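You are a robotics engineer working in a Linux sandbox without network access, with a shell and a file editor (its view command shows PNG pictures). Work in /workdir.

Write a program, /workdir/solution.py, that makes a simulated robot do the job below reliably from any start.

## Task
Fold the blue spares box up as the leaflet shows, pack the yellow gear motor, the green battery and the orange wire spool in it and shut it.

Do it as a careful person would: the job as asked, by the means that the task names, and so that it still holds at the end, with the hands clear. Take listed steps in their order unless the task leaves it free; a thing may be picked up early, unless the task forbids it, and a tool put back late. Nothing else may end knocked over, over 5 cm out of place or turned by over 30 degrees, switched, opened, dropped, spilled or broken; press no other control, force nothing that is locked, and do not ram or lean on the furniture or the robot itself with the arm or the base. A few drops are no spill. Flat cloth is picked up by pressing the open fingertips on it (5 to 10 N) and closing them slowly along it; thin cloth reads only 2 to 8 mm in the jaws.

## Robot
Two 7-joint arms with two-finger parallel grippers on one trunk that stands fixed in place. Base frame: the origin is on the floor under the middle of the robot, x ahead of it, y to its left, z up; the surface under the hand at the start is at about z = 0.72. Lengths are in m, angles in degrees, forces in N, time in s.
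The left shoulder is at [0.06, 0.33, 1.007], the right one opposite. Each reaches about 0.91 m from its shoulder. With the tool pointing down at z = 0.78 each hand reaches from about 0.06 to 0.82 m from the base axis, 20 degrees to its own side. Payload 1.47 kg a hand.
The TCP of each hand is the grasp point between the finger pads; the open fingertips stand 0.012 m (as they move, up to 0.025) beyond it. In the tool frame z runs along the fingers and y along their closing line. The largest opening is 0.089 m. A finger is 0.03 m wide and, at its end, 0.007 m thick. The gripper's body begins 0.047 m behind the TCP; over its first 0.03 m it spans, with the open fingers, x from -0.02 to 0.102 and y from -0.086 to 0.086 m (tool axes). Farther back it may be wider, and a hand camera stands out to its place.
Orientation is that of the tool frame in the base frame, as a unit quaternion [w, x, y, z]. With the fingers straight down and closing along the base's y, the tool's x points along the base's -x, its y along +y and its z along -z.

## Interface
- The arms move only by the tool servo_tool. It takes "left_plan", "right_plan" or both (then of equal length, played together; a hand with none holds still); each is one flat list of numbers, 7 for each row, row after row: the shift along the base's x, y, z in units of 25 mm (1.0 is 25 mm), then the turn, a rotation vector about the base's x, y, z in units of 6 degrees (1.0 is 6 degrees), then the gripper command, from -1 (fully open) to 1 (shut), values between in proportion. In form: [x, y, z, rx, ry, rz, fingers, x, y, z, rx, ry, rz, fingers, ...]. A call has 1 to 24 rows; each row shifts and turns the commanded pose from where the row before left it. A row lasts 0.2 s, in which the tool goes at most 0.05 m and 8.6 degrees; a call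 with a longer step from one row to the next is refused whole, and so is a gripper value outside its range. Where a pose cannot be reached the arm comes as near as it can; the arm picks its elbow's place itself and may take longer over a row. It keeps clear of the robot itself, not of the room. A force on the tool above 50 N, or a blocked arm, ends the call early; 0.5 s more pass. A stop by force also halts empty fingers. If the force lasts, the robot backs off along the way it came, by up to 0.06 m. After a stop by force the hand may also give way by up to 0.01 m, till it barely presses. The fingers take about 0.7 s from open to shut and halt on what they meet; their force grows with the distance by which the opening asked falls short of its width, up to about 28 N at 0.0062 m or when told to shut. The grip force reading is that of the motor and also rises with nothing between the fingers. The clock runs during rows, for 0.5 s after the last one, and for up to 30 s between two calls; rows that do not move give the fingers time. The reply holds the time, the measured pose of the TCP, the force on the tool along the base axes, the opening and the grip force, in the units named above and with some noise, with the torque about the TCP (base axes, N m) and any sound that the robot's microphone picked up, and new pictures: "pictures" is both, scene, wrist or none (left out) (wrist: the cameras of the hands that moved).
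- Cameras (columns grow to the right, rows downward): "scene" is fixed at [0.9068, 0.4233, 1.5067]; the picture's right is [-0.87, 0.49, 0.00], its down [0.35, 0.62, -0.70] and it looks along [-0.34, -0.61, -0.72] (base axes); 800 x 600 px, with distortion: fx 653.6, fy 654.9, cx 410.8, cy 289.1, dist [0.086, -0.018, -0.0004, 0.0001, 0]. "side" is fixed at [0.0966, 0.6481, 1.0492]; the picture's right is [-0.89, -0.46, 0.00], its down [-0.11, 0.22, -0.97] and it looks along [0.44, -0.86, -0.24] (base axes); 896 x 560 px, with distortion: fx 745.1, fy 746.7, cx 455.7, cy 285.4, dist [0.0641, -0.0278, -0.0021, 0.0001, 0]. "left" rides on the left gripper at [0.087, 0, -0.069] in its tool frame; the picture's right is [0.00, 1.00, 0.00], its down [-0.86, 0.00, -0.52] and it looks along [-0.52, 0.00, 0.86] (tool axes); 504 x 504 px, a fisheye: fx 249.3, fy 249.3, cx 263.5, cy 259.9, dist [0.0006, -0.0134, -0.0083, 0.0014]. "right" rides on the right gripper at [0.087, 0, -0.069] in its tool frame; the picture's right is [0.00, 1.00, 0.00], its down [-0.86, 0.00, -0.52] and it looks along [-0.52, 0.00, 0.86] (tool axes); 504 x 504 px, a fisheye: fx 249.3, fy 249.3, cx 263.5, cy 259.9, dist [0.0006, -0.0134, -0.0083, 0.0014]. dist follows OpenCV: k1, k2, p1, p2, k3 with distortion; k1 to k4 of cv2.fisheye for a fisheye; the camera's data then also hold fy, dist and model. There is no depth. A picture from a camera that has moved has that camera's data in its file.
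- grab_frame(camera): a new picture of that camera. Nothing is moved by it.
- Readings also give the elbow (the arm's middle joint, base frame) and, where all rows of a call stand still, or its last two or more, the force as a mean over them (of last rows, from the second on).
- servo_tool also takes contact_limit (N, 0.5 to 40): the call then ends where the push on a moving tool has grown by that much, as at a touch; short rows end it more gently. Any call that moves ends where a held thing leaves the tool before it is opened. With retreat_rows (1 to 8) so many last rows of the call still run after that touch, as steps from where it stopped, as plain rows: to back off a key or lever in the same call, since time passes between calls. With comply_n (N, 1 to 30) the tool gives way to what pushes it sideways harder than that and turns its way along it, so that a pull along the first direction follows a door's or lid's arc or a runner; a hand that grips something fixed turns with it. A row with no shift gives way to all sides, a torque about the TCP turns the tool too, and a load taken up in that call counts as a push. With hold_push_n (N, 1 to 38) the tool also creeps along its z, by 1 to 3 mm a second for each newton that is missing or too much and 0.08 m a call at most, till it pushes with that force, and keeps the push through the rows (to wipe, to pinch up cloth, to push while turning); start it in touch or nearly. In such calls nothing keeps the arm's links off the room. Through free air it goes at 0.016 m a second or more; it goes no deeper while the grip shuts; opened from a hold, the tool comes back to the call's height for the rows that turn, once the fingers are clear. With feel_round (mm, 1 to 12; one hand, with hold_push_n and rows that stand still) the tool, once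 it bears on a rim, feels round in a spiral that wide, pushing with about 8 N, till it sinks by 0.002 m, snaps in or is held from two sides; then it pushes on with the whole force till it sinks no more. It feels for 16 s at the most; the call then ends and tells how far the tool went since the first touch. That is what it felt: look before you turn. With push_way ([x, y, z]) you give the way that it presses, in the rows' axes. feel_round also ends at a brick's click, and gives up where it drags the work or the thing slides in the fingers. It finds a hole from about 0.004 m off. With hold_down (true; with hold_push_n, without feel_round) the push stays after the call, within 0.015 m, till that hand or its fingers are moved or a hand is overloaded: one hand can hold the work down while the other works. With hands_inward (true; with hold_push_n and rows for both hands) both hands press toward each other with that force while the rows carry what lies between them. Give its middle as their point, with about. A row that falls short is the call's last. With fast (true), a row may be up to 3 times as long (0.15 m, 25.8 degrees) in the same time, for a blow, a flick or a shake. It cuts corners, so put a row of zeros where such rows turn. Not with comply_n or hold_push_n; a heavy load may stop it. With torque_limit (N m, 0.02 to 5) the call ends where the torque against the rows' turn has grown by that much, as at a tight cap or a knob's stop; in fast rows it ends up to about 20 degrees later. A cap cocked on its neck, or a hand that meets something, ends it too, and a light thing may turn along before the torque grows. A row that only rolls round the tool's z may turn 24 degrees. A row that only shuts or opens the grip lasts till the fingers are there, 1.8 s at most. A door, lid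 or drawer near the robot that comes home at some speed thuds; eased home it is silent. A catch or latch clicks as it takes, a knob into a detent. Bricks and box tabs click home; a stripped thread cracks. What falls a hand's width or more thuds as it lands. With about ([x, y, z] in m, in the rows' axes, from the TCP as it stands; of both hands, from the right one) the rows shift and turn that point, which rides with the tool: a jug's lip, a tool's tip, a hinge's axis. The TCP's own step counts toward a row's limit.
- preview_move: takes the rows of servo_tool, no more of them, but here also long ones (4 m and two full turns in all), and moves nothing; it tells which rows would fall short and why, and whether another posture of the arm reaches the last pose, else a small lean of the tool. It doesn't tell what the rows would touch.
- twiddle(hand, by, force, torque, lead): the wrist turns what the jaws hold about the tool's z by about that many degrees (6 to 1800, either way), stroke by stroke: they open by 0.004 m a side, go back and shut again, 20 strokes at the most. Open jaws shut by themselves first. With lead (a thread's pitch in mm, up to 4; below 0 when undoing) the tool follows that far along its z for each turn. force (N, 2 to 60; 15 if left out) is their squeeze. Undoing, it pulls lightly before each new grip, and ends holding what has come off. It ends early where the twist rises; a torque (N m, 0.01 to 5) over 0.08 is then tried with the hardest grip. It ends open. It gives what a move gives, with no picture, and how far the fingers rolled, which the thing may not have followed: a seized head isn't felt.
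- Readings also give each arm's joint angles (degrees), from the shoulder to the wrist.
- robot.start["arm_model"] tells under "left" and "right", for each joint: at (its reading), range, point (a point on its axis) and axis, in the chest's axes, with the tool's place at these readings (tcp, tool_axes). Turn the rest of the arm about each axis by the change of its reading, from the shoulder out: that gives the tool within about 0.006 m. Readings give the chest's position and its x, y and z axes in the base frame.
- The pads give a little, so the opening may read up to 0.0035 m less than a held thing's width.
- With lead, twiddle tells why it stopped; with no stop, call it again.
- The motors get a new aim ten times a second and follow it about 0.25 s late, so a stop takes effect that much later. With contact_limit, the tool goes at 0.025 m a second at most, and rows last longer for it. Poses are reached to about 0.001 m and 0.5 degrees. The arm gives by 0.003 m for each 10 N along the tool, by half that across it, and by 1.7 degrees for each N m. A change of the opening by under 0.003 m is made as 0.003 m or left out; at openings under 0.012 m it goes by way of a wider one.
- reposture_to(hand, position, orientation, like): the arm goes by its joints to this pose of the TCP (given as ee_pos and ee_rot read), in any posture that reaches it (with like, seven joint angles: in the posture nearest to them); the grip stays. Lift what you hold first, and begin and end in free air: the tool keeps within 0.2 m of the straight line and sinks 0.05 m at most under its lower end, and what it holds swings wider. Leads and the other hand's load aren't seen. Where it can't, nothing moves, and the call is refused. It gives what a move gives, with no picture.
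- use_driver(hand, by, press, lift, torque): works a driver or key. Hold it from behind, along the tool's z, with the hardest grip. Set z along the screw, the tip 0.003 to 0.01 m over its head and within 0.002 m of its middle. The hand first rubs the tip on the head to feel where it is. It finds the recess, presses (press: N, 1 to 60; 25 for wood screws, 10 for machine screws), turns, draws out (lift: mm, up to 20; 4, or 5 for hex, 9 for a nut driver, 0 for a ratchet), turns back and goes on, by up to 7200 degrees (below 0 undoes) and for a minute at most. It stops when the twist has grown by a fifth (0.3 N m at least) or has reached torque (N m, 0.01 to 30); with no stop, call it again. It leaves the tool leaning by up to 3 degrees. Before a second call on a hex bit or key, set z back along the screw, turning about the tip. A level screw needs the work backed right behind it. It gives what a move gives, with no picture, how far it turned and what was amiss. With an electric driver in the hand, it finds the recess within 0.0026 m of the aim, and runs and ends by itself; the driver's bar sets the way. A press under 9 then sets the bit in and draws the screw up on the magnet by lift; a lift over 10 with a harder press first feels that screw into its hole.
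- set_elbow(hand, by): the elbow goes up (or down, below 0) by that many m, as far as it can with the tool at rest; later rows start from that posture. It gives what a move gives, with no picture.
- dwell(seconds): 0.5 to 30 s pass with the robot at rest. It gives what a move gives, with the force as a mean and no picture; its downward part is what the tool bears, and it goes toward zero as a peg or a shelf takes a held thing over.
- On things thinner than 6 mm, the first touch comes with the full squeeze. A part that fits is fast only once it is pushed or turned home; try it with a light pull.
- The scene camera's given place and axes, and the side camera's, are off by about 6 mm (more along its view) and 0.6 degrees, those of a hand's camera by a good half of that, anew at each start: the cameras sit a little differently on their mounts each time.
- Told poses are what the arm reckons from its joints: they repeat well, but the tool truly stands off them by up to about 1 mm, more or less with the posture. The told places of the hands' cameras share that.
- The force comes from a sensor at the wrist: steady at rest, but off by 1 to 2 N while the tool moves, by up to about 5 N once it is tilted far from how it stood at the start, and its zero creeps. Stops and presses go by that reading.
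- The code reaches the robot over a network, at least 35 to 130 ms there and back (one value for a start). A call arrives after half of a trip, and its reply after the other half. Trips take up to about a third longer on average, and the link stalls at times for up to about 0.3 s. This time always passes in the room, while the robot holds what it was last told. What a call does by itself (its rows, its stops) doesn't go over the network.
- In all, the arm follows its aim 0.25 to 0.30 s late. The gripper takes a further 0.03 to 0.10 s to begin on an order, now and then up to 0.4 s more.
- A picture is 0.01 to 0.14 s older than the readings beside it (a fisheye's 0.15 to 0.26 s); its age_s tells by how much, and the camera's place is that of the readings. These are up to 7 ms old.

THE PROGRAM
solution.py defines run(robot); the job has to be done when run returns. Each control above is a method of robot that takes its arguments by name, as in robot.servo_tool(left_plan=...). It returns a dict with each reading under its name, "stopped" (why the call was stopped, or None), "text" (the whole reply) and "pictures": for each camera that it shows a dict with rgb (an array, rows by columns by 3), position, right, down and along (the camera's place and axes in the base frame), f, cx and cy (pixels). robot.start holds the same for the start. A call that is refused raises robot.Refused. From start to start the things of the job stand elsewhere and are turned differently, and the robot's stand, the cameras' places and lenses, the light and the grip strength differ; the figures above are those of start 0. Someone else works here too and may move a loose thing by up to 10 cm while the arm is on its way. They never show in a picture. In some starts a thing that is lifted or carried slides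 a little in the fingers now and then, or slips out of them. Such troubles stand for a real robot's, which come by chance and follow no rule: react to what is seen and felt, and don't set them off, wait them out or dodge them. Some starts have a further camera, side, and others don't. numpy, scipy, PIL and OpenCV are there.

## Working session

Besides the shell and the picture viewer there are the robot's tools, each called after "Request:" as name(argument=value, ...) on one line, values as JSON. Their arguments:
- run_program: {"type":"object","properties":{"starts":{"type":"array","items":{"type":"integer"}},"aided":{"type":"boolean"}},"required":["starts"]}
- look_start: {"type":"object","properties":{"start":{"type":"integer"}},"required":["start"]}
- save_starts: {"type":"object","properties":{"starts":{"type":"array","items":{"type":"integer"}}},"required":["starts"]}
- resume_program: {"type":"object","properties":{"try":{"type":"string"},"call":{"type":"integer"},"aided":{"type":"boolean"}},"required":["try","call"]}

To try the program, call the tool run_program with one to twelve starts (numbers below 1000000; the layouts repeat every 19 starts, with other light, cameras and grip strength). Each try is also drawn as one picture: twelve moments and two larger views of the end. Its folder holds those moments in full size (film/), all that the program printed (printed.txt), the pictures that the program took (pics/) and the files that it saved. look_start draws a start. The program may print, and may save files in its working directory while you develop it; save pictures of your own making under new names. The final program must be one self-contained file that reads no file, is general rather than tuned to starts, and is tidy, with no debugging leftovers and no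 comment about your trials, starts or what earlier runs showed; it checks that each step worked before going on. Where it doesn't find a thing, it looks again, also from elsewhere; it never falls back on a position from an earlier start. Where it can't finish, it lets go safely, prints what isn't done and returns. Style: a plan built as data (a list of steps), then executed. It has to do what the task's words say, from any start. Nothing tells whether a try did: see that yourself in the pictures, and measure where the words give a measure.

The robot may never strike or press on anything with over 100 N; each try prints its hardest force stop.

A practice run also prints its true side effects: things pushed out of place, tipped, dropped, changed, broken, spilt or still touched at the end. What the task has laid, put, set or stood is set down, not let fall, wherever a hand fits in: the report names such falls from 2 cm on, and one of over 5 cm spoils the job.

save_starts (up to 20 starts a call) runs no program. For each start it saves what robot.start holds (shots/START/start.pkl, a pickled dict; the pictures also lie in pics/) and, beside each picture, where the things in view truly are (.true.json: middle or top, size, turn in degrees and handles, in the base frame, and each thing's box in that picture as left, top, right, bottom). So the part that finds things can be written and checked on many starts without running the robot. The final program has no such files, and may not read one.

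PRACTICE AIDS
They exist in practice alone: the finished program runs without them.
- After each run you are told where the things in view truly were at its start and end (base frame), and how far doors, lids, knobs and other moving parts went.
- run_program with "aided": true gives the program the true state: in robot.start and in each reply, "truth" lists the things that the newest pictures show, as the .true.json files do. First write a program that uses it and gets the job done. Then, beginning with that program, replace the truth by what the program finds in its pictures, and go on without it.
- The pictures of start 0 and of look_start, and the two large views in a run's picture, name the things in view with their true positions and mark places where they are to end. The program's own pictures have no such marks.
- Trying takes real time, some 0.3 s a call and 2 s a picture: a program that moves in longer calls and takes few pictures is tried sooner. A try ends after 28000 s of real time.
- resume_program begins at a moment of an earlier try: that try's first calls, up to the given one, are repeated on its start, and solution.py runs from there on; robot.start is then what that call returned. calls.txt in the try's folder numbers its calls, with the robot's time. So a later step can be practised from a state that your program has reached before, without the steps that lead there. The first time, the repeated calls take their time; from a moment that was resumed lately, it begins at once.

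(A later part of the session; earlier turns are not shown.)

```bash
cd /workdir && awk '$1>=239 && $1<=248 || $1>=258 && $1<=262 || $1>=294 && $1<=348' runs/050_start8/trace.txt | cut -c1-90 | sed 's/ g0.0//'
```

```text
239 388.8 r 10 c-[34.3 -2.6  9.6] c+[34.3 27.4  9.7] F[-0.  -0.   0.2] 
240 394.2 r 24 c-[-28.7 -35.1   9.3] c+[-28.7  -5.1   9.4] F[-0.4  0.3  0.1] 
242 403.4 r 10 c-[-26.5   8.3   9.1] c+[-26.5  38.3   9.2] F[-0.   0.2  0.1] 
243 404.8 r 5 c-[350.9 186.8 785.9] c+[351.8 216.8 786. ] F[ 0.  -0.1  0.1] 
244 405.8 l 2 c-[392.7  87.3 738.2] c+[418.7  86.3 723.3] F[-0.7  0.3  2.2] 
245 407.4 l 5 c-[392.8  87.  836.5] c+[418.8  86.  821.6] F[-0.2 -0.2 -0.1] 
247 410.6 r 3 c-[351.3 186.  830.7] c+[352.2 216.  830.8] F[ 0.1 -0.   0.2] 
258 424.4 r 5 c-[  1.5 -14.1  17.7] c+[ 1.4 15.9 17.5] F[ 0.  -0.2 -0. ] g2.9 
260 431.6 r 3 c-[487.5 101.1 737.8] c+[488.4 131.1 737.6] F[ 0.  -0.2 -0.1] g33.9 
261 433.1 r 5 c-[487.4 101.2 830.7] c+[488.3 131.2 830.5] F[ 0.1 -0.1 -0.1] g33.9 
294 480.6 r 3 c-[95.7  0.6 55.9] c+[125.7   0.5  56.7] F[-0.1  0.   0. ] 
295 483.2 r 10 c-[95.3  0.9  5.6] c+[125.3   0.9   6.4] F[0.1 0.  0. ] 
296 484.1 r 2 c-[95.3  0.6  5.7] c+[125.3   0.5   6.5] F[ 0.1  0.  -0. ] 
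297 485.7 r 6 c-[95.2  0.2 -0.1] c+[125.2   0.1   0.7] F[ 0.2 -0.1  0.3] STOP
298 487.1 r 4 c-[90.  -0.2  0.2] c+[120.   -0.2   0.9] F[-0.  -0.2  0.2] 
299 488.5 r 4 c-[88.6  0.5 -0.1] c+[118.6   0.6   0.8] F[3.4 0.3 1.2] 
300 489.9 r 4 c-[88.5  0.5 -0.1] c+[118.5   0.5   1. ] F[10.7 -1.2  6.5] 
301 491.2 r 4 c-[88.6  0.5  0.6] c+[118.6   0.5   1.7] F[6.4 0.2 0. ] 
302 492.8 r 5 c-[88.2  0.3  3.5] c+[118.2   0.3   4.6] F[ 8.5  0.7 -0. ] 
303 494.2 r 4 c-[87.4  0.2 12.2] c+[117.4   0.2  13.3] F[6.1 0.1 0. ] 
304 495.6 r 4 c-[85.7  0.1 20.7] c+[115.7   0.2  21.7] F[4.3 0.8 0.2] 
305 496.9 r 4 c-[83.5  0.1 28.1] c+[113.5   0.2  29.1] F[4.8 0.2 0.1] 
306 498.3 r 4 c-[80.3  0.2 35.8] c+[110.3   0.2  36.8] F[ 4.6 -0.   0.2] 
307 499.7 r 4 c-[76.5 -0.  42.8] c+[106.5   0.1  43.8] F[ 4.4 -0.2  0.4] 
308 501.1 r 4 c-[72.4  0.1 50.1] c+[102.4   0.2  51.1] F[4.7 0.3 0.9] 
309 502.5 r 4 c-[67.   0.1 57. ] c+[97.   0.2 58. ] F[ 5.  -0.1  1.7] 
310 503.8 r 4 c-[61.5  0.1 62.9] c+[91.5  0.3 63.8] F[ 4.9 -1.4  2.2] 
311 505.2 r 4 c-[55.   0.4 68. ] c+[84.9  0.5 68.9] F[ 2.8 -0.3  0.7] 
312 506.6 r 4 c-[47.3  0.5 73.1] c+[77.3  0.7 74. ] F[ 3.3 -0.2  1.9] 
313 508.0 r 4 c-[40.4  0.6 77.3] c+[70.4  0.7 78.2] F[ 3.6 -0.2  3.1] 
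314 513.4 r 24 c-[-21.1   1.8  57.2] c+[ 8.9  1.9 58.1] F[ 5.3 -0.2  3.2] 
315 518.7 r 24 c-[-57.1   0.8   5.5] c+[-27.1   1.    6.1] F[-3.4 -0.2  1.9] 
316 519.5 r 1 c-[-56.9   0.7   5.4] c+[-26.9   1.    5.9] F[-3.4 -0.1  2.1] 
317 521.1 r 5 c-[-54.3   0.6   6.1] c+[-24.3   0.9   6.6] F[-6.5 -0.3  1.6] 
318 522.5 r 4 c-[-54.2   0.6   6.3] c+[-24.2   0.9   6.6] F[-10.1  -0.1   0.8] 
319 523.9 r 4 c-[-53.4   0.5   6.6] c+[-23.4   0.9   6.6] F[-14.4   1.7   0.1] 
320 525.2 r 4 c-[-52.4   0.4   6.8] c+[-22.4   0.8   6.7] F[-16.4   1.6   0.6] 
321 526.8 r 5 c-[-49.2   0.5   7.5] c+[-19.2   0.9   7.4] F[-14.9  -0.    5. ] 
322 528.2 r 4 c-[-48.    0.4   7.6] c+[-18.    0.9   7.5] F[-16.9   0.6   5.5] 
323 529.6 r 4 c-[-46.7   0.5   7.7] c+[-16.7   1.    7.4] F[-17.9  -0.7   6.7] 
324 531.0 r 4 c-[-44.2   0.5   7.7] c+[-14.2   1.1   7.4] F[-19.   -0.5   7.2] 
325 532.3 r 4 c-[-41.9   0.6   7.7] c+[-11.9   1.2   7.4] F[-19.5  -1.1   9. ] 
326 533.9 r 4 c-[-39.7   1.    7.1] c+[-9.7  1.5  6.8] F[-19.3  -0.5  10.9] 
327 535.3 r 4 c-[-37.8   1.    5.7] c+[-7.8  1.5  5.6] F[-22.7  -0.1   9.2] 
328 536.7 r 4 c-[-38.4   1.1   2.7] c+[-8.4  1.6  2.6] F[-19.   -1.9  16.5] 
329 537.7 l 2 c-[400.7 143.3 725.1] c+[380.  165.  725.1] F[-0.3 -0.3  0.8] 
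330 539.3 l 5 c-[400.9 142.8 830.5] c+[380.3 164.5 830.4] F[ 0.2  0.  -0.1] 
333 548.7 l 5 c-[ 2.6 82.1 65.6] c+[  2.7 110.3  55.4] F[-0.1  0.3 -1.2] 
334 550.4 l 6 c-[ 2.1 81.2 55.2] c+[  2.1 109.4  44.9] F[-0.5  0.1  1. ] STOP
335 551.6 l 3 c-[ 2.4 81.7 54.8] c+[  2.4 109.8  44.5] F[-2.2 -2.7  6.1] 
336 552.8 l 3 c-[ 2.5 81.8 54.6] c+[  2.5 110.   44.4] F[-2.8 -3.8 10.5] 
337 554.0 l 3 c-[ 2.6 82.  54.3] c+[  2.6 110.2  44.1] F[-3.9 -5.6 15. ] 
338 555.1 l 3 c-[ 2.8 82.1 54.2] c+[  2.8 110.3  44. ] F[-5.1 -7.5 19.4] 
339 556.3 l 3 c-[ 3.  82.3 54. ] c+[  3.  110.5  43.8] F[ -6.8 -10.1  25.7] 
340 557.5 l 3 c-[ 3.  82.4 53.7] c+[  3.1 110.6  43.6] F[ -7.1 -10.5  29.4] 
341 558.7 l 3 c-[ 3.3 82.6 53.6] c+[  3.4 110.8  43.5] F[ -8.3 -12.3  33.6] 
342 559.9 l 3 c-[ 3.7 82.9 53.4] c+[  3.8 111.1  43.3] F[ -9.8 -15.   39.9] 
343 561.2 l 4 c-[444.2  48.9 817. ] c+[472.4  48.1 806.7] F[ 0.1 -0.1  0.1] 
344 562.2 r 2 c-[367.8  82.6 722.6] c+[367.2  52.6 723. ] F[2.4 2.1 7.2] 
345 563.8 r 5 c-[364.9  78.1 824.3] c+[364.3  48.1 825.1] F[-0.2 -0.3  0.1] 
346 564.8 l 2 c-[444.1  48.8 834.9] c+[472.3  48.  824.6] F[0.  0.1 0. ] 
348 568.0 r 2 c-[364.7  77.6 829.8] c+[364.1  47.6 830.6] F[-0.2 -0.1  0.1] 
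```

```bash
cd /workdir; ls -la src dev; cat build.sh
```

```text
dev:
total 212
drwxr-xr-x 2 agent agent  4096 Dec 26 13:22 .
drwxr-xr-x 8 agent agent  4096 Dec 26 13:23 ..
-rw-r--r-- 1 agent agent  1323 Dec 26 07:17 cam.py
-rw-r--r-- 1 agent agent  1173 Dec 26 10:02 clear.py
-rw-r--r-- 1 agent agent   780 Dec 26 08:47 crop.py
-rw-r--r-- 1 agent agent  6464 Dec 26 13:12 debug.py
-rw-r--r-- 1 agent agent  1911 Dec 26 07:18 e1.py
-rw-r--r-- 1 agent agent   921 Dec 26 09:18 e10.py
-rw-r--r-- 1 agent agent   781 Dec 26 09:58 e11.py
-rw-r--r-- 1 agent agent   961 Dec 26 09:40 e12.py
-rw-r--r-- 1 agent agent  1583 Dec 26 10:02 e13.py
-rw-r--r-- 1 agent agent  1257 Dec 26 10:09 e14.py
-rw-r--r-- 1 agent agent   722 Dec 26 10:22 e15.py
-rw-r--r-- 1 agent agent   937 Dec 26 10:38 e16.py
-rw-r--r-- 1 agent agent  1094 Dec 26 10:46 e17.py
-rw-r--r-- 1 agent agent  1143 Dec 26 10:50 e18.py
-rw-r--r-- 1 agent agent   449 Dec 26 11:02 e19.py
-rw-r--r-- 1 agent agent  1776 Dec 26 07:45 e2.py
-rw-r--r-- 1 agent agent  2007 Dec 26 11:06 e20.py
-rw-r--r-- 1 agent agent  1288 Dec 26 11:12 e21.py
-rw-r--r-- 1 agent agent   496 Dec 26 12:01 e22.py
-rw-r--r-- 1 agent agent   142 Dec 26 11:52 e23.py
-rw-r--r-- 1 agent agent   693 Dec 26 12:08 e24.py
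-rw-r--r-- 1 agent agent  1650 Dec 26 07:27 e3.py
-rw-r--r-- 1 agent agent   792 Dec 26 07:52 e4.py
-rw-r--r-- 1 agent agent   103 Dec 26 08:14 e5.py
-rw-r--r-- 1 agent agent  2148 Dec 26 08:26 e6.py
-rw-r--r-- 1 agent agent   517 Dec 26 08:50 e7.py
-rw-r--r-- 1 agent agent   772 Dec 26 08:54 e8.py
-rw-r--r-- 1 agent agent  2767 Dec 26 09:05 e9.py
-rw-r--r-- 1 agent agent  2170 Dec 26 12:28 f1.py
-rw-r--r-- 1 agent agent   670 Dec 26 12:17 lay.py
-rw-r--r-- 1 agent agent 10113 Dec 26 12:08 lib0.py
-rw-r--r-- 1 agent agent  6061 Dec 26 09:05 prim.py
-rw-r--r-- 1 agent agent  9441 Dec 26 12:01 prim2.py
-rw-r--r-- 1 agent agent   649 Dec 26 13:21 show.py
-rw-r--r-- 1 agent agent  1725 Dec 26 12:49 t1.py
-rw-r--r-- 1 agent agent   697 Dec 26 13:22 t10.py
-rw-r--r-- 1 agent agent  1630 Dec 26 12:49 t2.py
-rw-r--r-- 1 agent agent   398 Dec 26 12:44 t3.py
-rw-r--r-- 1 agent agent   757 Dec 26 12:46 t4.py
-rw-r--r-- 1 agent agent   747 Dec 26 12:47 t5.py
-rw-r--r-- 1 agent agent   772 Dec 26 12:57 t6.py
-rw-r--r-- 1 agent agent  1595 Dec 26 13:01 t7.py
-rw-r--r-- 1 agent agent   820 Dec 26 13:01 t8.py
-rw-r--r-- 1 agent agent  1124 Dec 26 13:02 t9.py
-rw-r--r-- 1 agent agent  2744 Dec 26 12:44 vlib.py

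src:
total 72
drwxr-xr-x 2 agent agent  4096 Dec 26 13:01 .
drwxr-xr-x 8 agent agent  4096 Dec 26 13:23 ..
-rw-r--r-- 1 agent agent  2064 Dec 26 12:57 a_geometry.py
-rw-r--r-- 1 agent agent  3506 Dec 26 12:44 b_blank.py
-rw-r--r-- 1 agent agent 12713 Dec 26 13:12 c_vision.py
-rw-r--r-- 1 agent agent  7033 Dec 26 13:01 d_arms.py
-rw-r--r-- 1 agent agent  7650 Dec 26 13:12 e_choosing.py
-rw-r--r-- 1 agent agent  9281 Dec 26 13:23 f_job.py
-rw-r--r-- 1 agent agent  7657 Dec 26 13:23 g_folding.py
-rw-r--r-- 1 agent agent  3707 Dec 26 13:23 i_plan.py
#!/bin/bash
# ./build.sh            -> final program;  ./build.sh dev "STOP=...;..." -> with harness
cd /workdir; cat src/*.py > solution.py
if [ "$1" = dev ]; then echo -e "\nSTOP=None; MAXSTEPS=99; RESUME=None; TRACE=True\n$2" >> solution.py; cat dev/debug.py >> solution.py; fi
python3 -c "import ast;ast.parse(open('/workdir/solution.py').read())" && wc -l solution.py
```

```bash
cd /workdir; cat src/a_geometry.py src/b_blank.py src/c_vision.py
```

```text
"""Fold the blue spares box, pack the three parts into it and shut it.

Lengths are in mm and angles in degrees. A pose is a 4x4 matrix; a hand's pose is that of the
middle of its shut fingertips, with z along the fingers and x toward its camera.
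"""
import itertools
import re
from dataclasses import dataclass, field
from functools import partial

import cv2
import numpy as np
from scipy import ndimage
from scipy.spatial.transform import Rotation


class Setback(Exception):
    """A step did not go as it should."""


# ---------------------------------------------------------------- geometry

X, Y, Z = np.eye(3)
SAME = np.eye(4)
MIRROR_X = np.diag([-1.0, 1, 1, 1])
MIRROR_Y = np.diag([1.0, -1, 1, 1])
HALF_TURN = MIRROR_X @ MIRROR_Y
inv = np.linalg.inv


def cos(degrees):
    return np.cos(np.radians(degrees))


def sin(degrees):
    return np.sin(np.radians(degrees))


def bearing(x, y):
    return np.degrees(np.arctan2(y, x))


def wrap(degrees):
    return (degrees + 180) % 360 - 180


def norm(v):
    return np.linalg.norm(v, axis=-1)


def unit(v):
    return v / (norm(v)[..., None] + 1e-12)


def dot(a, b):
    return (a * b).sum(-1)


def shift(x=0.0, y=0.0, z=0.0):
    pose = np.eye(4)
    pose[:3, 3] = x, y, z
    return pose


def turn(axis, degrees=1.0, about=(0, 0, 0)):
    pose = np.eye(4)
    pose[:3, :3] = Rotation.from_rotvec(np.multiply(axis, degrees), degrees=True).as_matrix()
    pose[:3, 3] = about - pose[:3, :3] @ about
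    return pose


def carry(pose, points):
    """The points moved by a pose, or by each of a stack of poses."""
    return points @ np.swapaxes(pose[..., :3, :3], -1, -2) + pose[..., None, :3, 3]


def tool(at, camera=0, lean=0, toward=0, corner=0):
    """Fingers down with the camera on the bearing `camera` and the wrist leaning `toward` a bearing.

    The point of the fingertips that is `corner` along the tool's x lies `at` the given place.
    """
    down = np.diag([1.0, -1, -1, 1])
    return shift(*at) @ turn(Z, toward) @ turn(Y, lean) @ turn(Z, camera - toward) @ down @ shift(-corner)


# ---------------------------------------------------------------- the box

CARD = 3.0
WALL = 44.0


def both_halves(half):
    return half + [(-x, y) for x, y in half[::-1]]


def left_and_right(name, parent, crease, outward, outline):
    return {f'{side} {name}': (parent.format(side), (sign * crease[0], crease[1]), 90 - sign * (90 - outward),
                               [(sign * x, y) for x, y in outline])
            for side, sign in (('right', 1), ('left', -1))}


# The flat blank, with the origin under the middle of its base and y toward the lid. For each panel:
# the panel that it hangs on, a point on its crease, the bearing in which it lies from there, and its outline.
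PANELS = {
    'base': (None, (0, 0), 0, both_halves([(81.5, -61.5), (81.5, 61.5)])),
    **left_and_right('side', 'base', (81.5, 0), 0, [(81.5, -58.3), (121.5, -58.3), (121.5, 58.3), (81.5, 58.3)]),
    **left_and_right('front ear', '{} side', (81.5, -58.3), -90,
                     [(84.5, -58.3), (84.5, -108.5), (109.7, -108.5), (119.5, -88.5), (119.5, -58.3)]),
    **left_and_right('back ear', '{} side', (81.5, 58.3), 90,
                     [(84.5, 58.3), (84.5, 108.5), (109.7, 108.5), (119.5, 88.5), (119.5, 58.3)]),
    'front wall': ('base', (0, -61.5), -90, both_halves([(81.5, -61.5), (81.5, -102.5)])),
    'wall top': ('front wall', (0, -102.5), -90, both_halves([(78, -102.5), (78, -109.2)])),
    'inner wall': ('wall top', (0, -109.2), -90,
                   both_halves([(77.7, -109.2), (75.5, -145.7), (62, -145.7), (60, -148.5), (30, -148.5), (28, -145.7)])),
    'back wall': ('base', (0, 61.5), 90, both_halves([(80.5, 61.5), (80.5, 102.6)])),
    'lid': ('back wall', (0, 102.6), 90, both_halves([(77, 102.6), (77, 217)])),
    **left_and_right('wing', 'lid', (77, 159.4), 0,
                     [(77, 110.5), (91, 118), (102, 131), (109, 148), (109, 198), (77, 211)]),
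    'tuck': ('lid', (0, 215.5), 90, both_halves([(71.5, 215.5), (60.5, 249.7)])),
}


def panel_poses(shape):
    """Where each panel is, for the crease angles in `shape` (flat where it has none)."""
    poses = {None: SAME}
    for name, (parent, crease, outward, _) in PANELS.items():
        poses[name] = poses[parent] @ turn((sin(outward), -cos(outward), 0), shape.get(name, 0), (*crease, CARD / 2))
    return np.array([poses[name] for name in PANELS])


def sample_blank():
    """Points along the panels' outlines with their directions, and points spread over the panels."""
    rim, faces = [], []
    for index, (_, _, _, outline) in enumerate(PANELS.values()):
        corners = np.array(outline, float)
        for a, b in zip(corners, np.roll(corners, -1, 0)):
            count = int(norm(b - a) / 5) + 1
            rim += [(index, *(a + (b - a) * (k + 0.5) / count), *unit(b - a)) for k in range(count)]
        grid = [np.linspace(low + 2, high - 2, int((high - low) / 16) + 2) for low, high in zip(corners.min(0), corners.max(0))]
        faces += [(index, *point) for point in itertools.product(*grid)
                  if cv2.pointPolygonTest(np.float32(corners), point, False) >= 0]
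    return np.array(rim), np.array(faces)


RIM, FACES = sample_blank()


def folded(shape, samples, height=CARD / 2):
    """The samples of the flat blank, at a height in the card, where they lie in a folded shape."""
    flat = np.c_[samples[:, 1:3], np.broadcast_to(height, len(samples)), np.ones(len(samples))]
    return np.einsum('nij,nj->ni', panel_poses(shape)[samples[:, 0].astype(int)], flat)[:, :3]


# ---------------------------------------------------------------- seeing

TABLE_COLOUR = np.float32([190, 159, 113])
CELL = 5.0
GRID_X, GRID_Y = np.arange(100, 950, CELL), np.arange(-650, 750, CELL)


def grid_at(height):
    return np.stack(np.broadcast_arrays(GRID_X[:, None], GRID_Y, height), -1)


def cells(points):
    """Indices into a map of the table."""
    return tuple(np.clip((points[..., k] - axis[0]) / CELL + 0.5, 0, len(axis) - 1).astype(int)
                 for k, axis in enumerate((GRID_X, GRID_Y)))


class Camera:
    """What is learnt about a camera: how it sits off its told place, and its colour cast."""

    def __init__(self):
        self.mount = SAME
        self.gain = None


class View:
    """One picture."""

    def __init__(self, camera, picture):
        self.camera, self.lens = camera, picture
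        self.told = shift(*1000 * np.array(picture['position']))
        self.told[:3, :3] = np.transpose([picture['right'], picture['down'], picture['along']])
        rgb = picture['rgb'].astype(np.float32) + 6
        if camera.gain is None:
            camera.gain = TABLE_COLOUR / np.median(rgb[(rgb[..., 2] < 0.74 * rgb[..., 0]) & (rgb[..., 0] > 90)], 0)
        self.rgb = cv2.GaussianBlur(rgb * camera.gain, (0, 0), 0.7)
        red, _, blue = np.moveaxis(self.rgb, -1, 0)
        self.tint = blue - red
        self.card = (blue > 1.42 * red) & (blue > 32)
        self.bare = (blue < 0.72 * red) & (red > 40)

    def pixels(self, points, mount=None):
        pose = self.told @ (self.camera.mount if mount is None else mount)
        x, y, z = np.moveaxis((points - pose[:3, 3]) @ pose[:3, :3], -1, 0)
        k = self.lens['dist']
        if self.lens['model'] == 'fisheye':
            off = np.hypot(x, y) + 1e-9
            angle = np.minimum(np.arctan2(off, z), 1.5)
            scale = angle * np.polyval([*k[3::-1], 1], angle ** 2) / off
            u, v = x * scale, y * scale
        else:
            x, y = (np.clip(w / np.maximum(z, 1), -1.2, 1.2) for w in (x, y))
            square = x * x + y * y
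            scale = np.polyval([k[4], k[1], k[0], 1], square)
            u = x * scale + 2 * k[2] * x * y + k[3] * (square + 2 * x * x)
            v = y * scale + 2 * k[3] * x * y + k[2] * (square + 2 * y * y)
        return np.stack([self.lens['f'] * u + self.lens['cx'], self.lens['fy'] * v + self.lens['cy']], -1)

    def read(self, image, points):
        return sample(image, self.pixels(points))

    def overlap(self, place, shape):
        """How many more pixels of card than of table the model covers."""
        rim = np.int32(np.rint(self.pixels(carry(place, folded(shape, RIM)))))
        mask = np.zeros(self.card.shape, np.uint8)
        for index in range(len(PANELS)):
            cv2.fillPoly(mask, [rim[RIM[:, 0] == index]], 1)
        return int(self.card[mask > 0].sum()) - int(self.bare[mask > 0].sum())

    def silhouette(self, place, shape):
        """The rim samples that should show against the table: which, on what face, their pixels and outward normals."""
        low, high = (self.pixels(carry(place, folded(shape, RIM, height))) for height in (0, CARD))
        ahead = self.pixels(carry(place, folded(shape, np.c_[RIM[:, 0], RIM[:, 1:3] + RIM[:, 3:5]], 0))) - low
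        mask = np.zeros(np.multiply(self.card.shape, 3), np.uint8)
        for index in range(len(PANELS)):
            a, b = (np.int32(np.rint(3 * face[RIM[:, 0] == index])) for face in (low, high))
            for polygons in ([a], [b], list(np.stack([a, b, np.roll(b, 1, 0), np.roll(a, 1, 0)], 1))):
                cv2.fillPoly(mask, polygons, 1)
        which = np.tile(np.arange(len(RIM)), 2)
        normal = np.concatenate([unit(ahead)[:, ::-1] * signs for signs in ((1, -1), (-1, 1))])
        upper = dot((high - low)[which], normal) > 0
        spot = np.where(upper[:, None], high[which], low[which])
        keep = (norm(ahead)[which] > 0.3 * np.median(norm(ahead))) & (sample(mask, 3 * (spot - 2.5 * normal)[None])[0] > 0.5)
        keep &= sample(mask, 3 * (spot + np.array([1.0, 2.5, 4])[:, None, None] * normal)).max(0) < 0.5
        return which[keep], upper[keep].astype(int), spot[keep], normal[keep]

    def edges(self, spot, normal, reach):
        """How far along each normal the card gives way to the table (nan where not), and where the picture says otherwise."""
        steps = np.arange(-reach - 2.5, reach + 3, 0.5)
        line = spot[:, None] + steps[:, None] * normal[:, None]
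        tint, card, bare = (sample(image, line) for image in (self.tint, self.card, self.bare))
        bend = tint[:, 5:-5] - (tint[:, :-10] + tint[:, 10:]) / 2
        edge = (bend[:, :-1] > 0) & (bend[:, 1:] <= 0) & (card[:, :-11] > 0.5) & (bare[:, 11:] > 0.5)
        offset = np.where(edge, steps[5:-6] + 0.5 * bend[:, :-1] / (np.abs(np.diff(bend)) + 1e-6), np.inf)
        offset = np.take_along_axis(offset, np.abs(offset).argmin(1)[:, None], 1)[:, 0]
        middle = len(steps) // 2
        return np.where(edge.any(1), offset, np.nan), (bare[:, middle - 5] > 0.5) | (card[:, middle + 5] > 0.5)


def sample(image, pixels):
    if not pixels.size:
        return np.zeros(pixels.shape[:-1] + image.shape[2:])
    return cv2.remap(image if image.dtype == np.uint8 else np.float32(image), np.float32(pixels), None, cv2.INTER_LINEAR)


def agreement(views, place, shape):
    """How many points of the model's outline the pictures bear out, and how many they speak against."""
    counts = np.zeros(2)
    for view in views:
        offset, against = view.edges(*view.silhouette(place, shape)[2:], 2)
        counts += np.isfinite(offset).sum(), (against & np.isnan(offset)).sum()
    return counts


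def fit(views, place, shape, creases=(), cameras=(), reaches=(10, 6, 4, 2, 2)):
    """Bring the model's outline onto the pictures' by moving the box and the named creases.

    With `cameras`, their mounts are found as well.
    """
    spread = np.r_[30, 30, 10, [8] * len(creases),
                   [4, 4, 4, 0.4, 0.4, 0.4] * len(cameras), [0.7] * 3 * len(views) * bool(cameras)]

    def model(values):
        own, angles, mounts, drifts = np.split(values, np.cumsum([3, len(creases), 6 * len(cameras)]))
        return (place @ shift(*own[:2]) @ turn(Z, own[2]),
                {**shape, **{name: shape.get(name, 0) + change for name, change in zip(creases, angles)}},
                {camera: shift(*mount[:3]) @ turn(mount[3:]) for camera, mount in zip(cameras, mounts.reshape(-1, 6))},
                dict(zip(views, drifts.reshape(-1, 3))))

    def misses(values, matches):
        at, angles, mounts, drifts = model(values)
        faces = carry(at, np.array([folded(angles, RIM, height) for height in (0, CARD)]))
        return np.concatenate([dot(view.pixels(faces[face, which] + drifts.get(view, 0), mounts.get(view.camera)) - seen, normal)
                               for view, which, face, seen, normal in matches])

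    values = np.zeros(len(spread))
    for reach in reaches:
        matches = []
        for view in views:
            which, face, spot, normal = view.silhouette(*model(values)[:2])
            offset = view.edges(spot, normal, reach)[0]
            found = np.isfinite(offset)
            matches.append((view, which[found], face[found], (spot + offset[:, None] * normal)[found], normal[found]))
        miss = misses(values, matches)
        slopes = np.transpose([(misses(values + 0.01 * nudge, matches) - miss) / 0.01 for nudge in np.eye(len(values))])
        change = np.zeros(len(values))
        for _ in range(4):
            weighted = slopes.T / (1 + ((miss + slopes @ change) * 4 / reach) ** 2)
            change = -np.linalg.solve(weighted @ slopes + np.diag(spread ** -2.0), weighted @ miss + values / spread ** 2)
        values = values + change
        for camera, mount in model(values)[2].items():
            camera.mount = mount
    return model(values)[:2]


def search(views, shape, table, turns):
    """Where on the table, at one of the turns, a box of this shape covers the most card and the least wood."""
    points = folded(shape, FACES)
    levels, level = np.unique(np.rint(points[:, 2] / 10), return_inverse=True)
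    votes = np.array([sum(view.read(view.card - 2.0 * view.bare, grid_at(table + 10 * height)) for view in views)
                      for height in levels])
    votes = np.pad(votes, ((0, 0), (60, 60), (60, 60)))
    best = []
    for degrees in turns:
        offsets = np.int32(np.rint(carry(turn(Z, degrees), points)[:, :2] / CELL)) + 60
        score = sum(votes[k, i:i + len(GRID_X), j:j + len(GRID_Y)] for k, (i, j) in zip(level, offsets))
        i, j = np.unravel_index(score.argmax(), score.shape)
        best.append((score[i, j], GRID_X[i], GRID_Y[j], degrees))
    _, x, y, degrees = max(best)
    return shift(x, y, table) @ turn(Z, degrees)


def yellow(red, green, blue):
    return (green > 0.9 * red) & (green < 1.12 * red) & (blue < 0.63 * green) & (green > 60)


def green(red, green, blue):
    return (green > 1.25 * red) & (green > 1.2 * blue) & (green > 40)


def orange(red, green, blue):
    return (green < 0.66 * red) & (blue < 0.55 * red) & (red > 50)


# For each part: its colour, its length and its height.
PARTS = {'yellow gear motor': (yellow, 61, 22), 'green battery': (green, 68, 19), 'orange wire spool': (orange, 48, 28)}


def spot_part(views, name, table, within):
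    """Roughly where on the map's cells `within` a part's colour shows, or None."""
    colour, _, height = PARTS[name]
    grid = grid_at(table + 4 + height / 2)
    votes = sum(np.minimum(ndimage.gaussian_filter(view.read(colour(*np.moveaxis(view.rgb, -1, 0)), grid), 3), 0.25)
                for view in views) * within
    if votes.max() < 0.04:
        return None
    peaks, _ = ndimage.label(votes > 0.7 * votes.max())
    return grid[peaks == peaks.flat[votes.argmax()]].mean(0) * (1, 1, 0) + table * Z


class Room:
    """What stands on the table beside the box: the tray, the leaflet that leans away behind it, the table's edges and the wall."""

    LOW, LEVEL = 36, 10

    def __init__(self, views, place):
        self.table = place[2, 3]
        grid = grid_at(self.table)
        wood = seen = shine = 0
        for view in views:
            red, green, _ = np.moveaxis(view.rgb, -1, 0)
            lit = view.rgb.max(-1) > 45
            lit[430:] &= view.lens['model'] != 'fisheye'
            plain = lit & view.bare & (green > 0.78 * red) & (green < 0.92 * red)
            wood, seen, shine = (total + view.read(image, grid) for total, image in ((wood, plain), (seen, lit), (shine, plain * red)))
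        rise = np.diff(ndimage.gaussian_filter1d(np.percentile(shine / (seen + 0.01), 60, axis=1), 1), prepend=0)
        self.edge = GRID_X[np.argmax(rise * (GRID_X < place[0, 3]) * (GRID_X > 150))]
        blank = np.zeros(grid.shape[:2], bool)
        blank[cells(carry(place, folded({}, np.r_[RIM[:, :3], FACES])))] = True
        blank = ndimage.binary_dilation(ndimage.binary_closing(blank, iterations=3), iterations=1)
        taken = ndimage.binary_opening((wood < 0.4 * seen + 0.01) & ~blank, iterations=2, border_value=1) | (grid[..., 0] < self.edge)
        sides = GRID_Y[np.mean(taken[GRID_X > self.edge], 0) < 0.85][[0, -1]]
        self.wall = sides[0]
        self.top = (grid[..., 0] > self.edge) & (GRID_Y > sides[0] + 20) & (GRID_Y < sides[1] - 20)
        self.parts = {name: spot_part(views, name, self.table, self.top & (grid[..., 0] < 800)) for name in PARTS}
        tray = np.any([norm(grid - at) < 100 for at in self.parts.values() if at is not None] + [~self.top], 0)
        tall = ndimage.binary_opening(taken & ~tray, iterations=3)
        foot = np.where(tall.any(0), GRID_X[tall.argmax(0)], np.inf)
        foot = ndimage.grey_erosion(np.minimum(foot, 2000), structure=-0.4 * CELL * np.abs(np.arange(-16, 17)))
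        height = np.clip(1.4 * (grid[..., 0] - foot) + self.LEVEL, 0, 330) * tall
        solid = height[..., None] > self.LEVEL * np.arange(45)
        self.to_tall = ndimage.distance_transform_edt(~solid, (CELL, CELL, self.LEVEL)) if solid.any() else solid + 999.0
        self.free, self.open = (CELL * (ndimage.distance_transform_edt(~mask) - ndimage.distance_transform_edt(mask))
                                for mask in (taken, taken & self.top | (grid[..., 0] < 185)))

    def clearance(self, points, plan):
        """How far the points are from the leaflet and from low things, by the map `free` (of bare table) or `open`."""
        height = points[..., 2] - self.table
        tall = self.to_tall[(*cells(points), np.clip(height / self.LEVEL + 0.5, 0, 44).astype(int))]
        return np.minimum(tall, np.maximum(plan[cells(points)], height - self.LOW))
```

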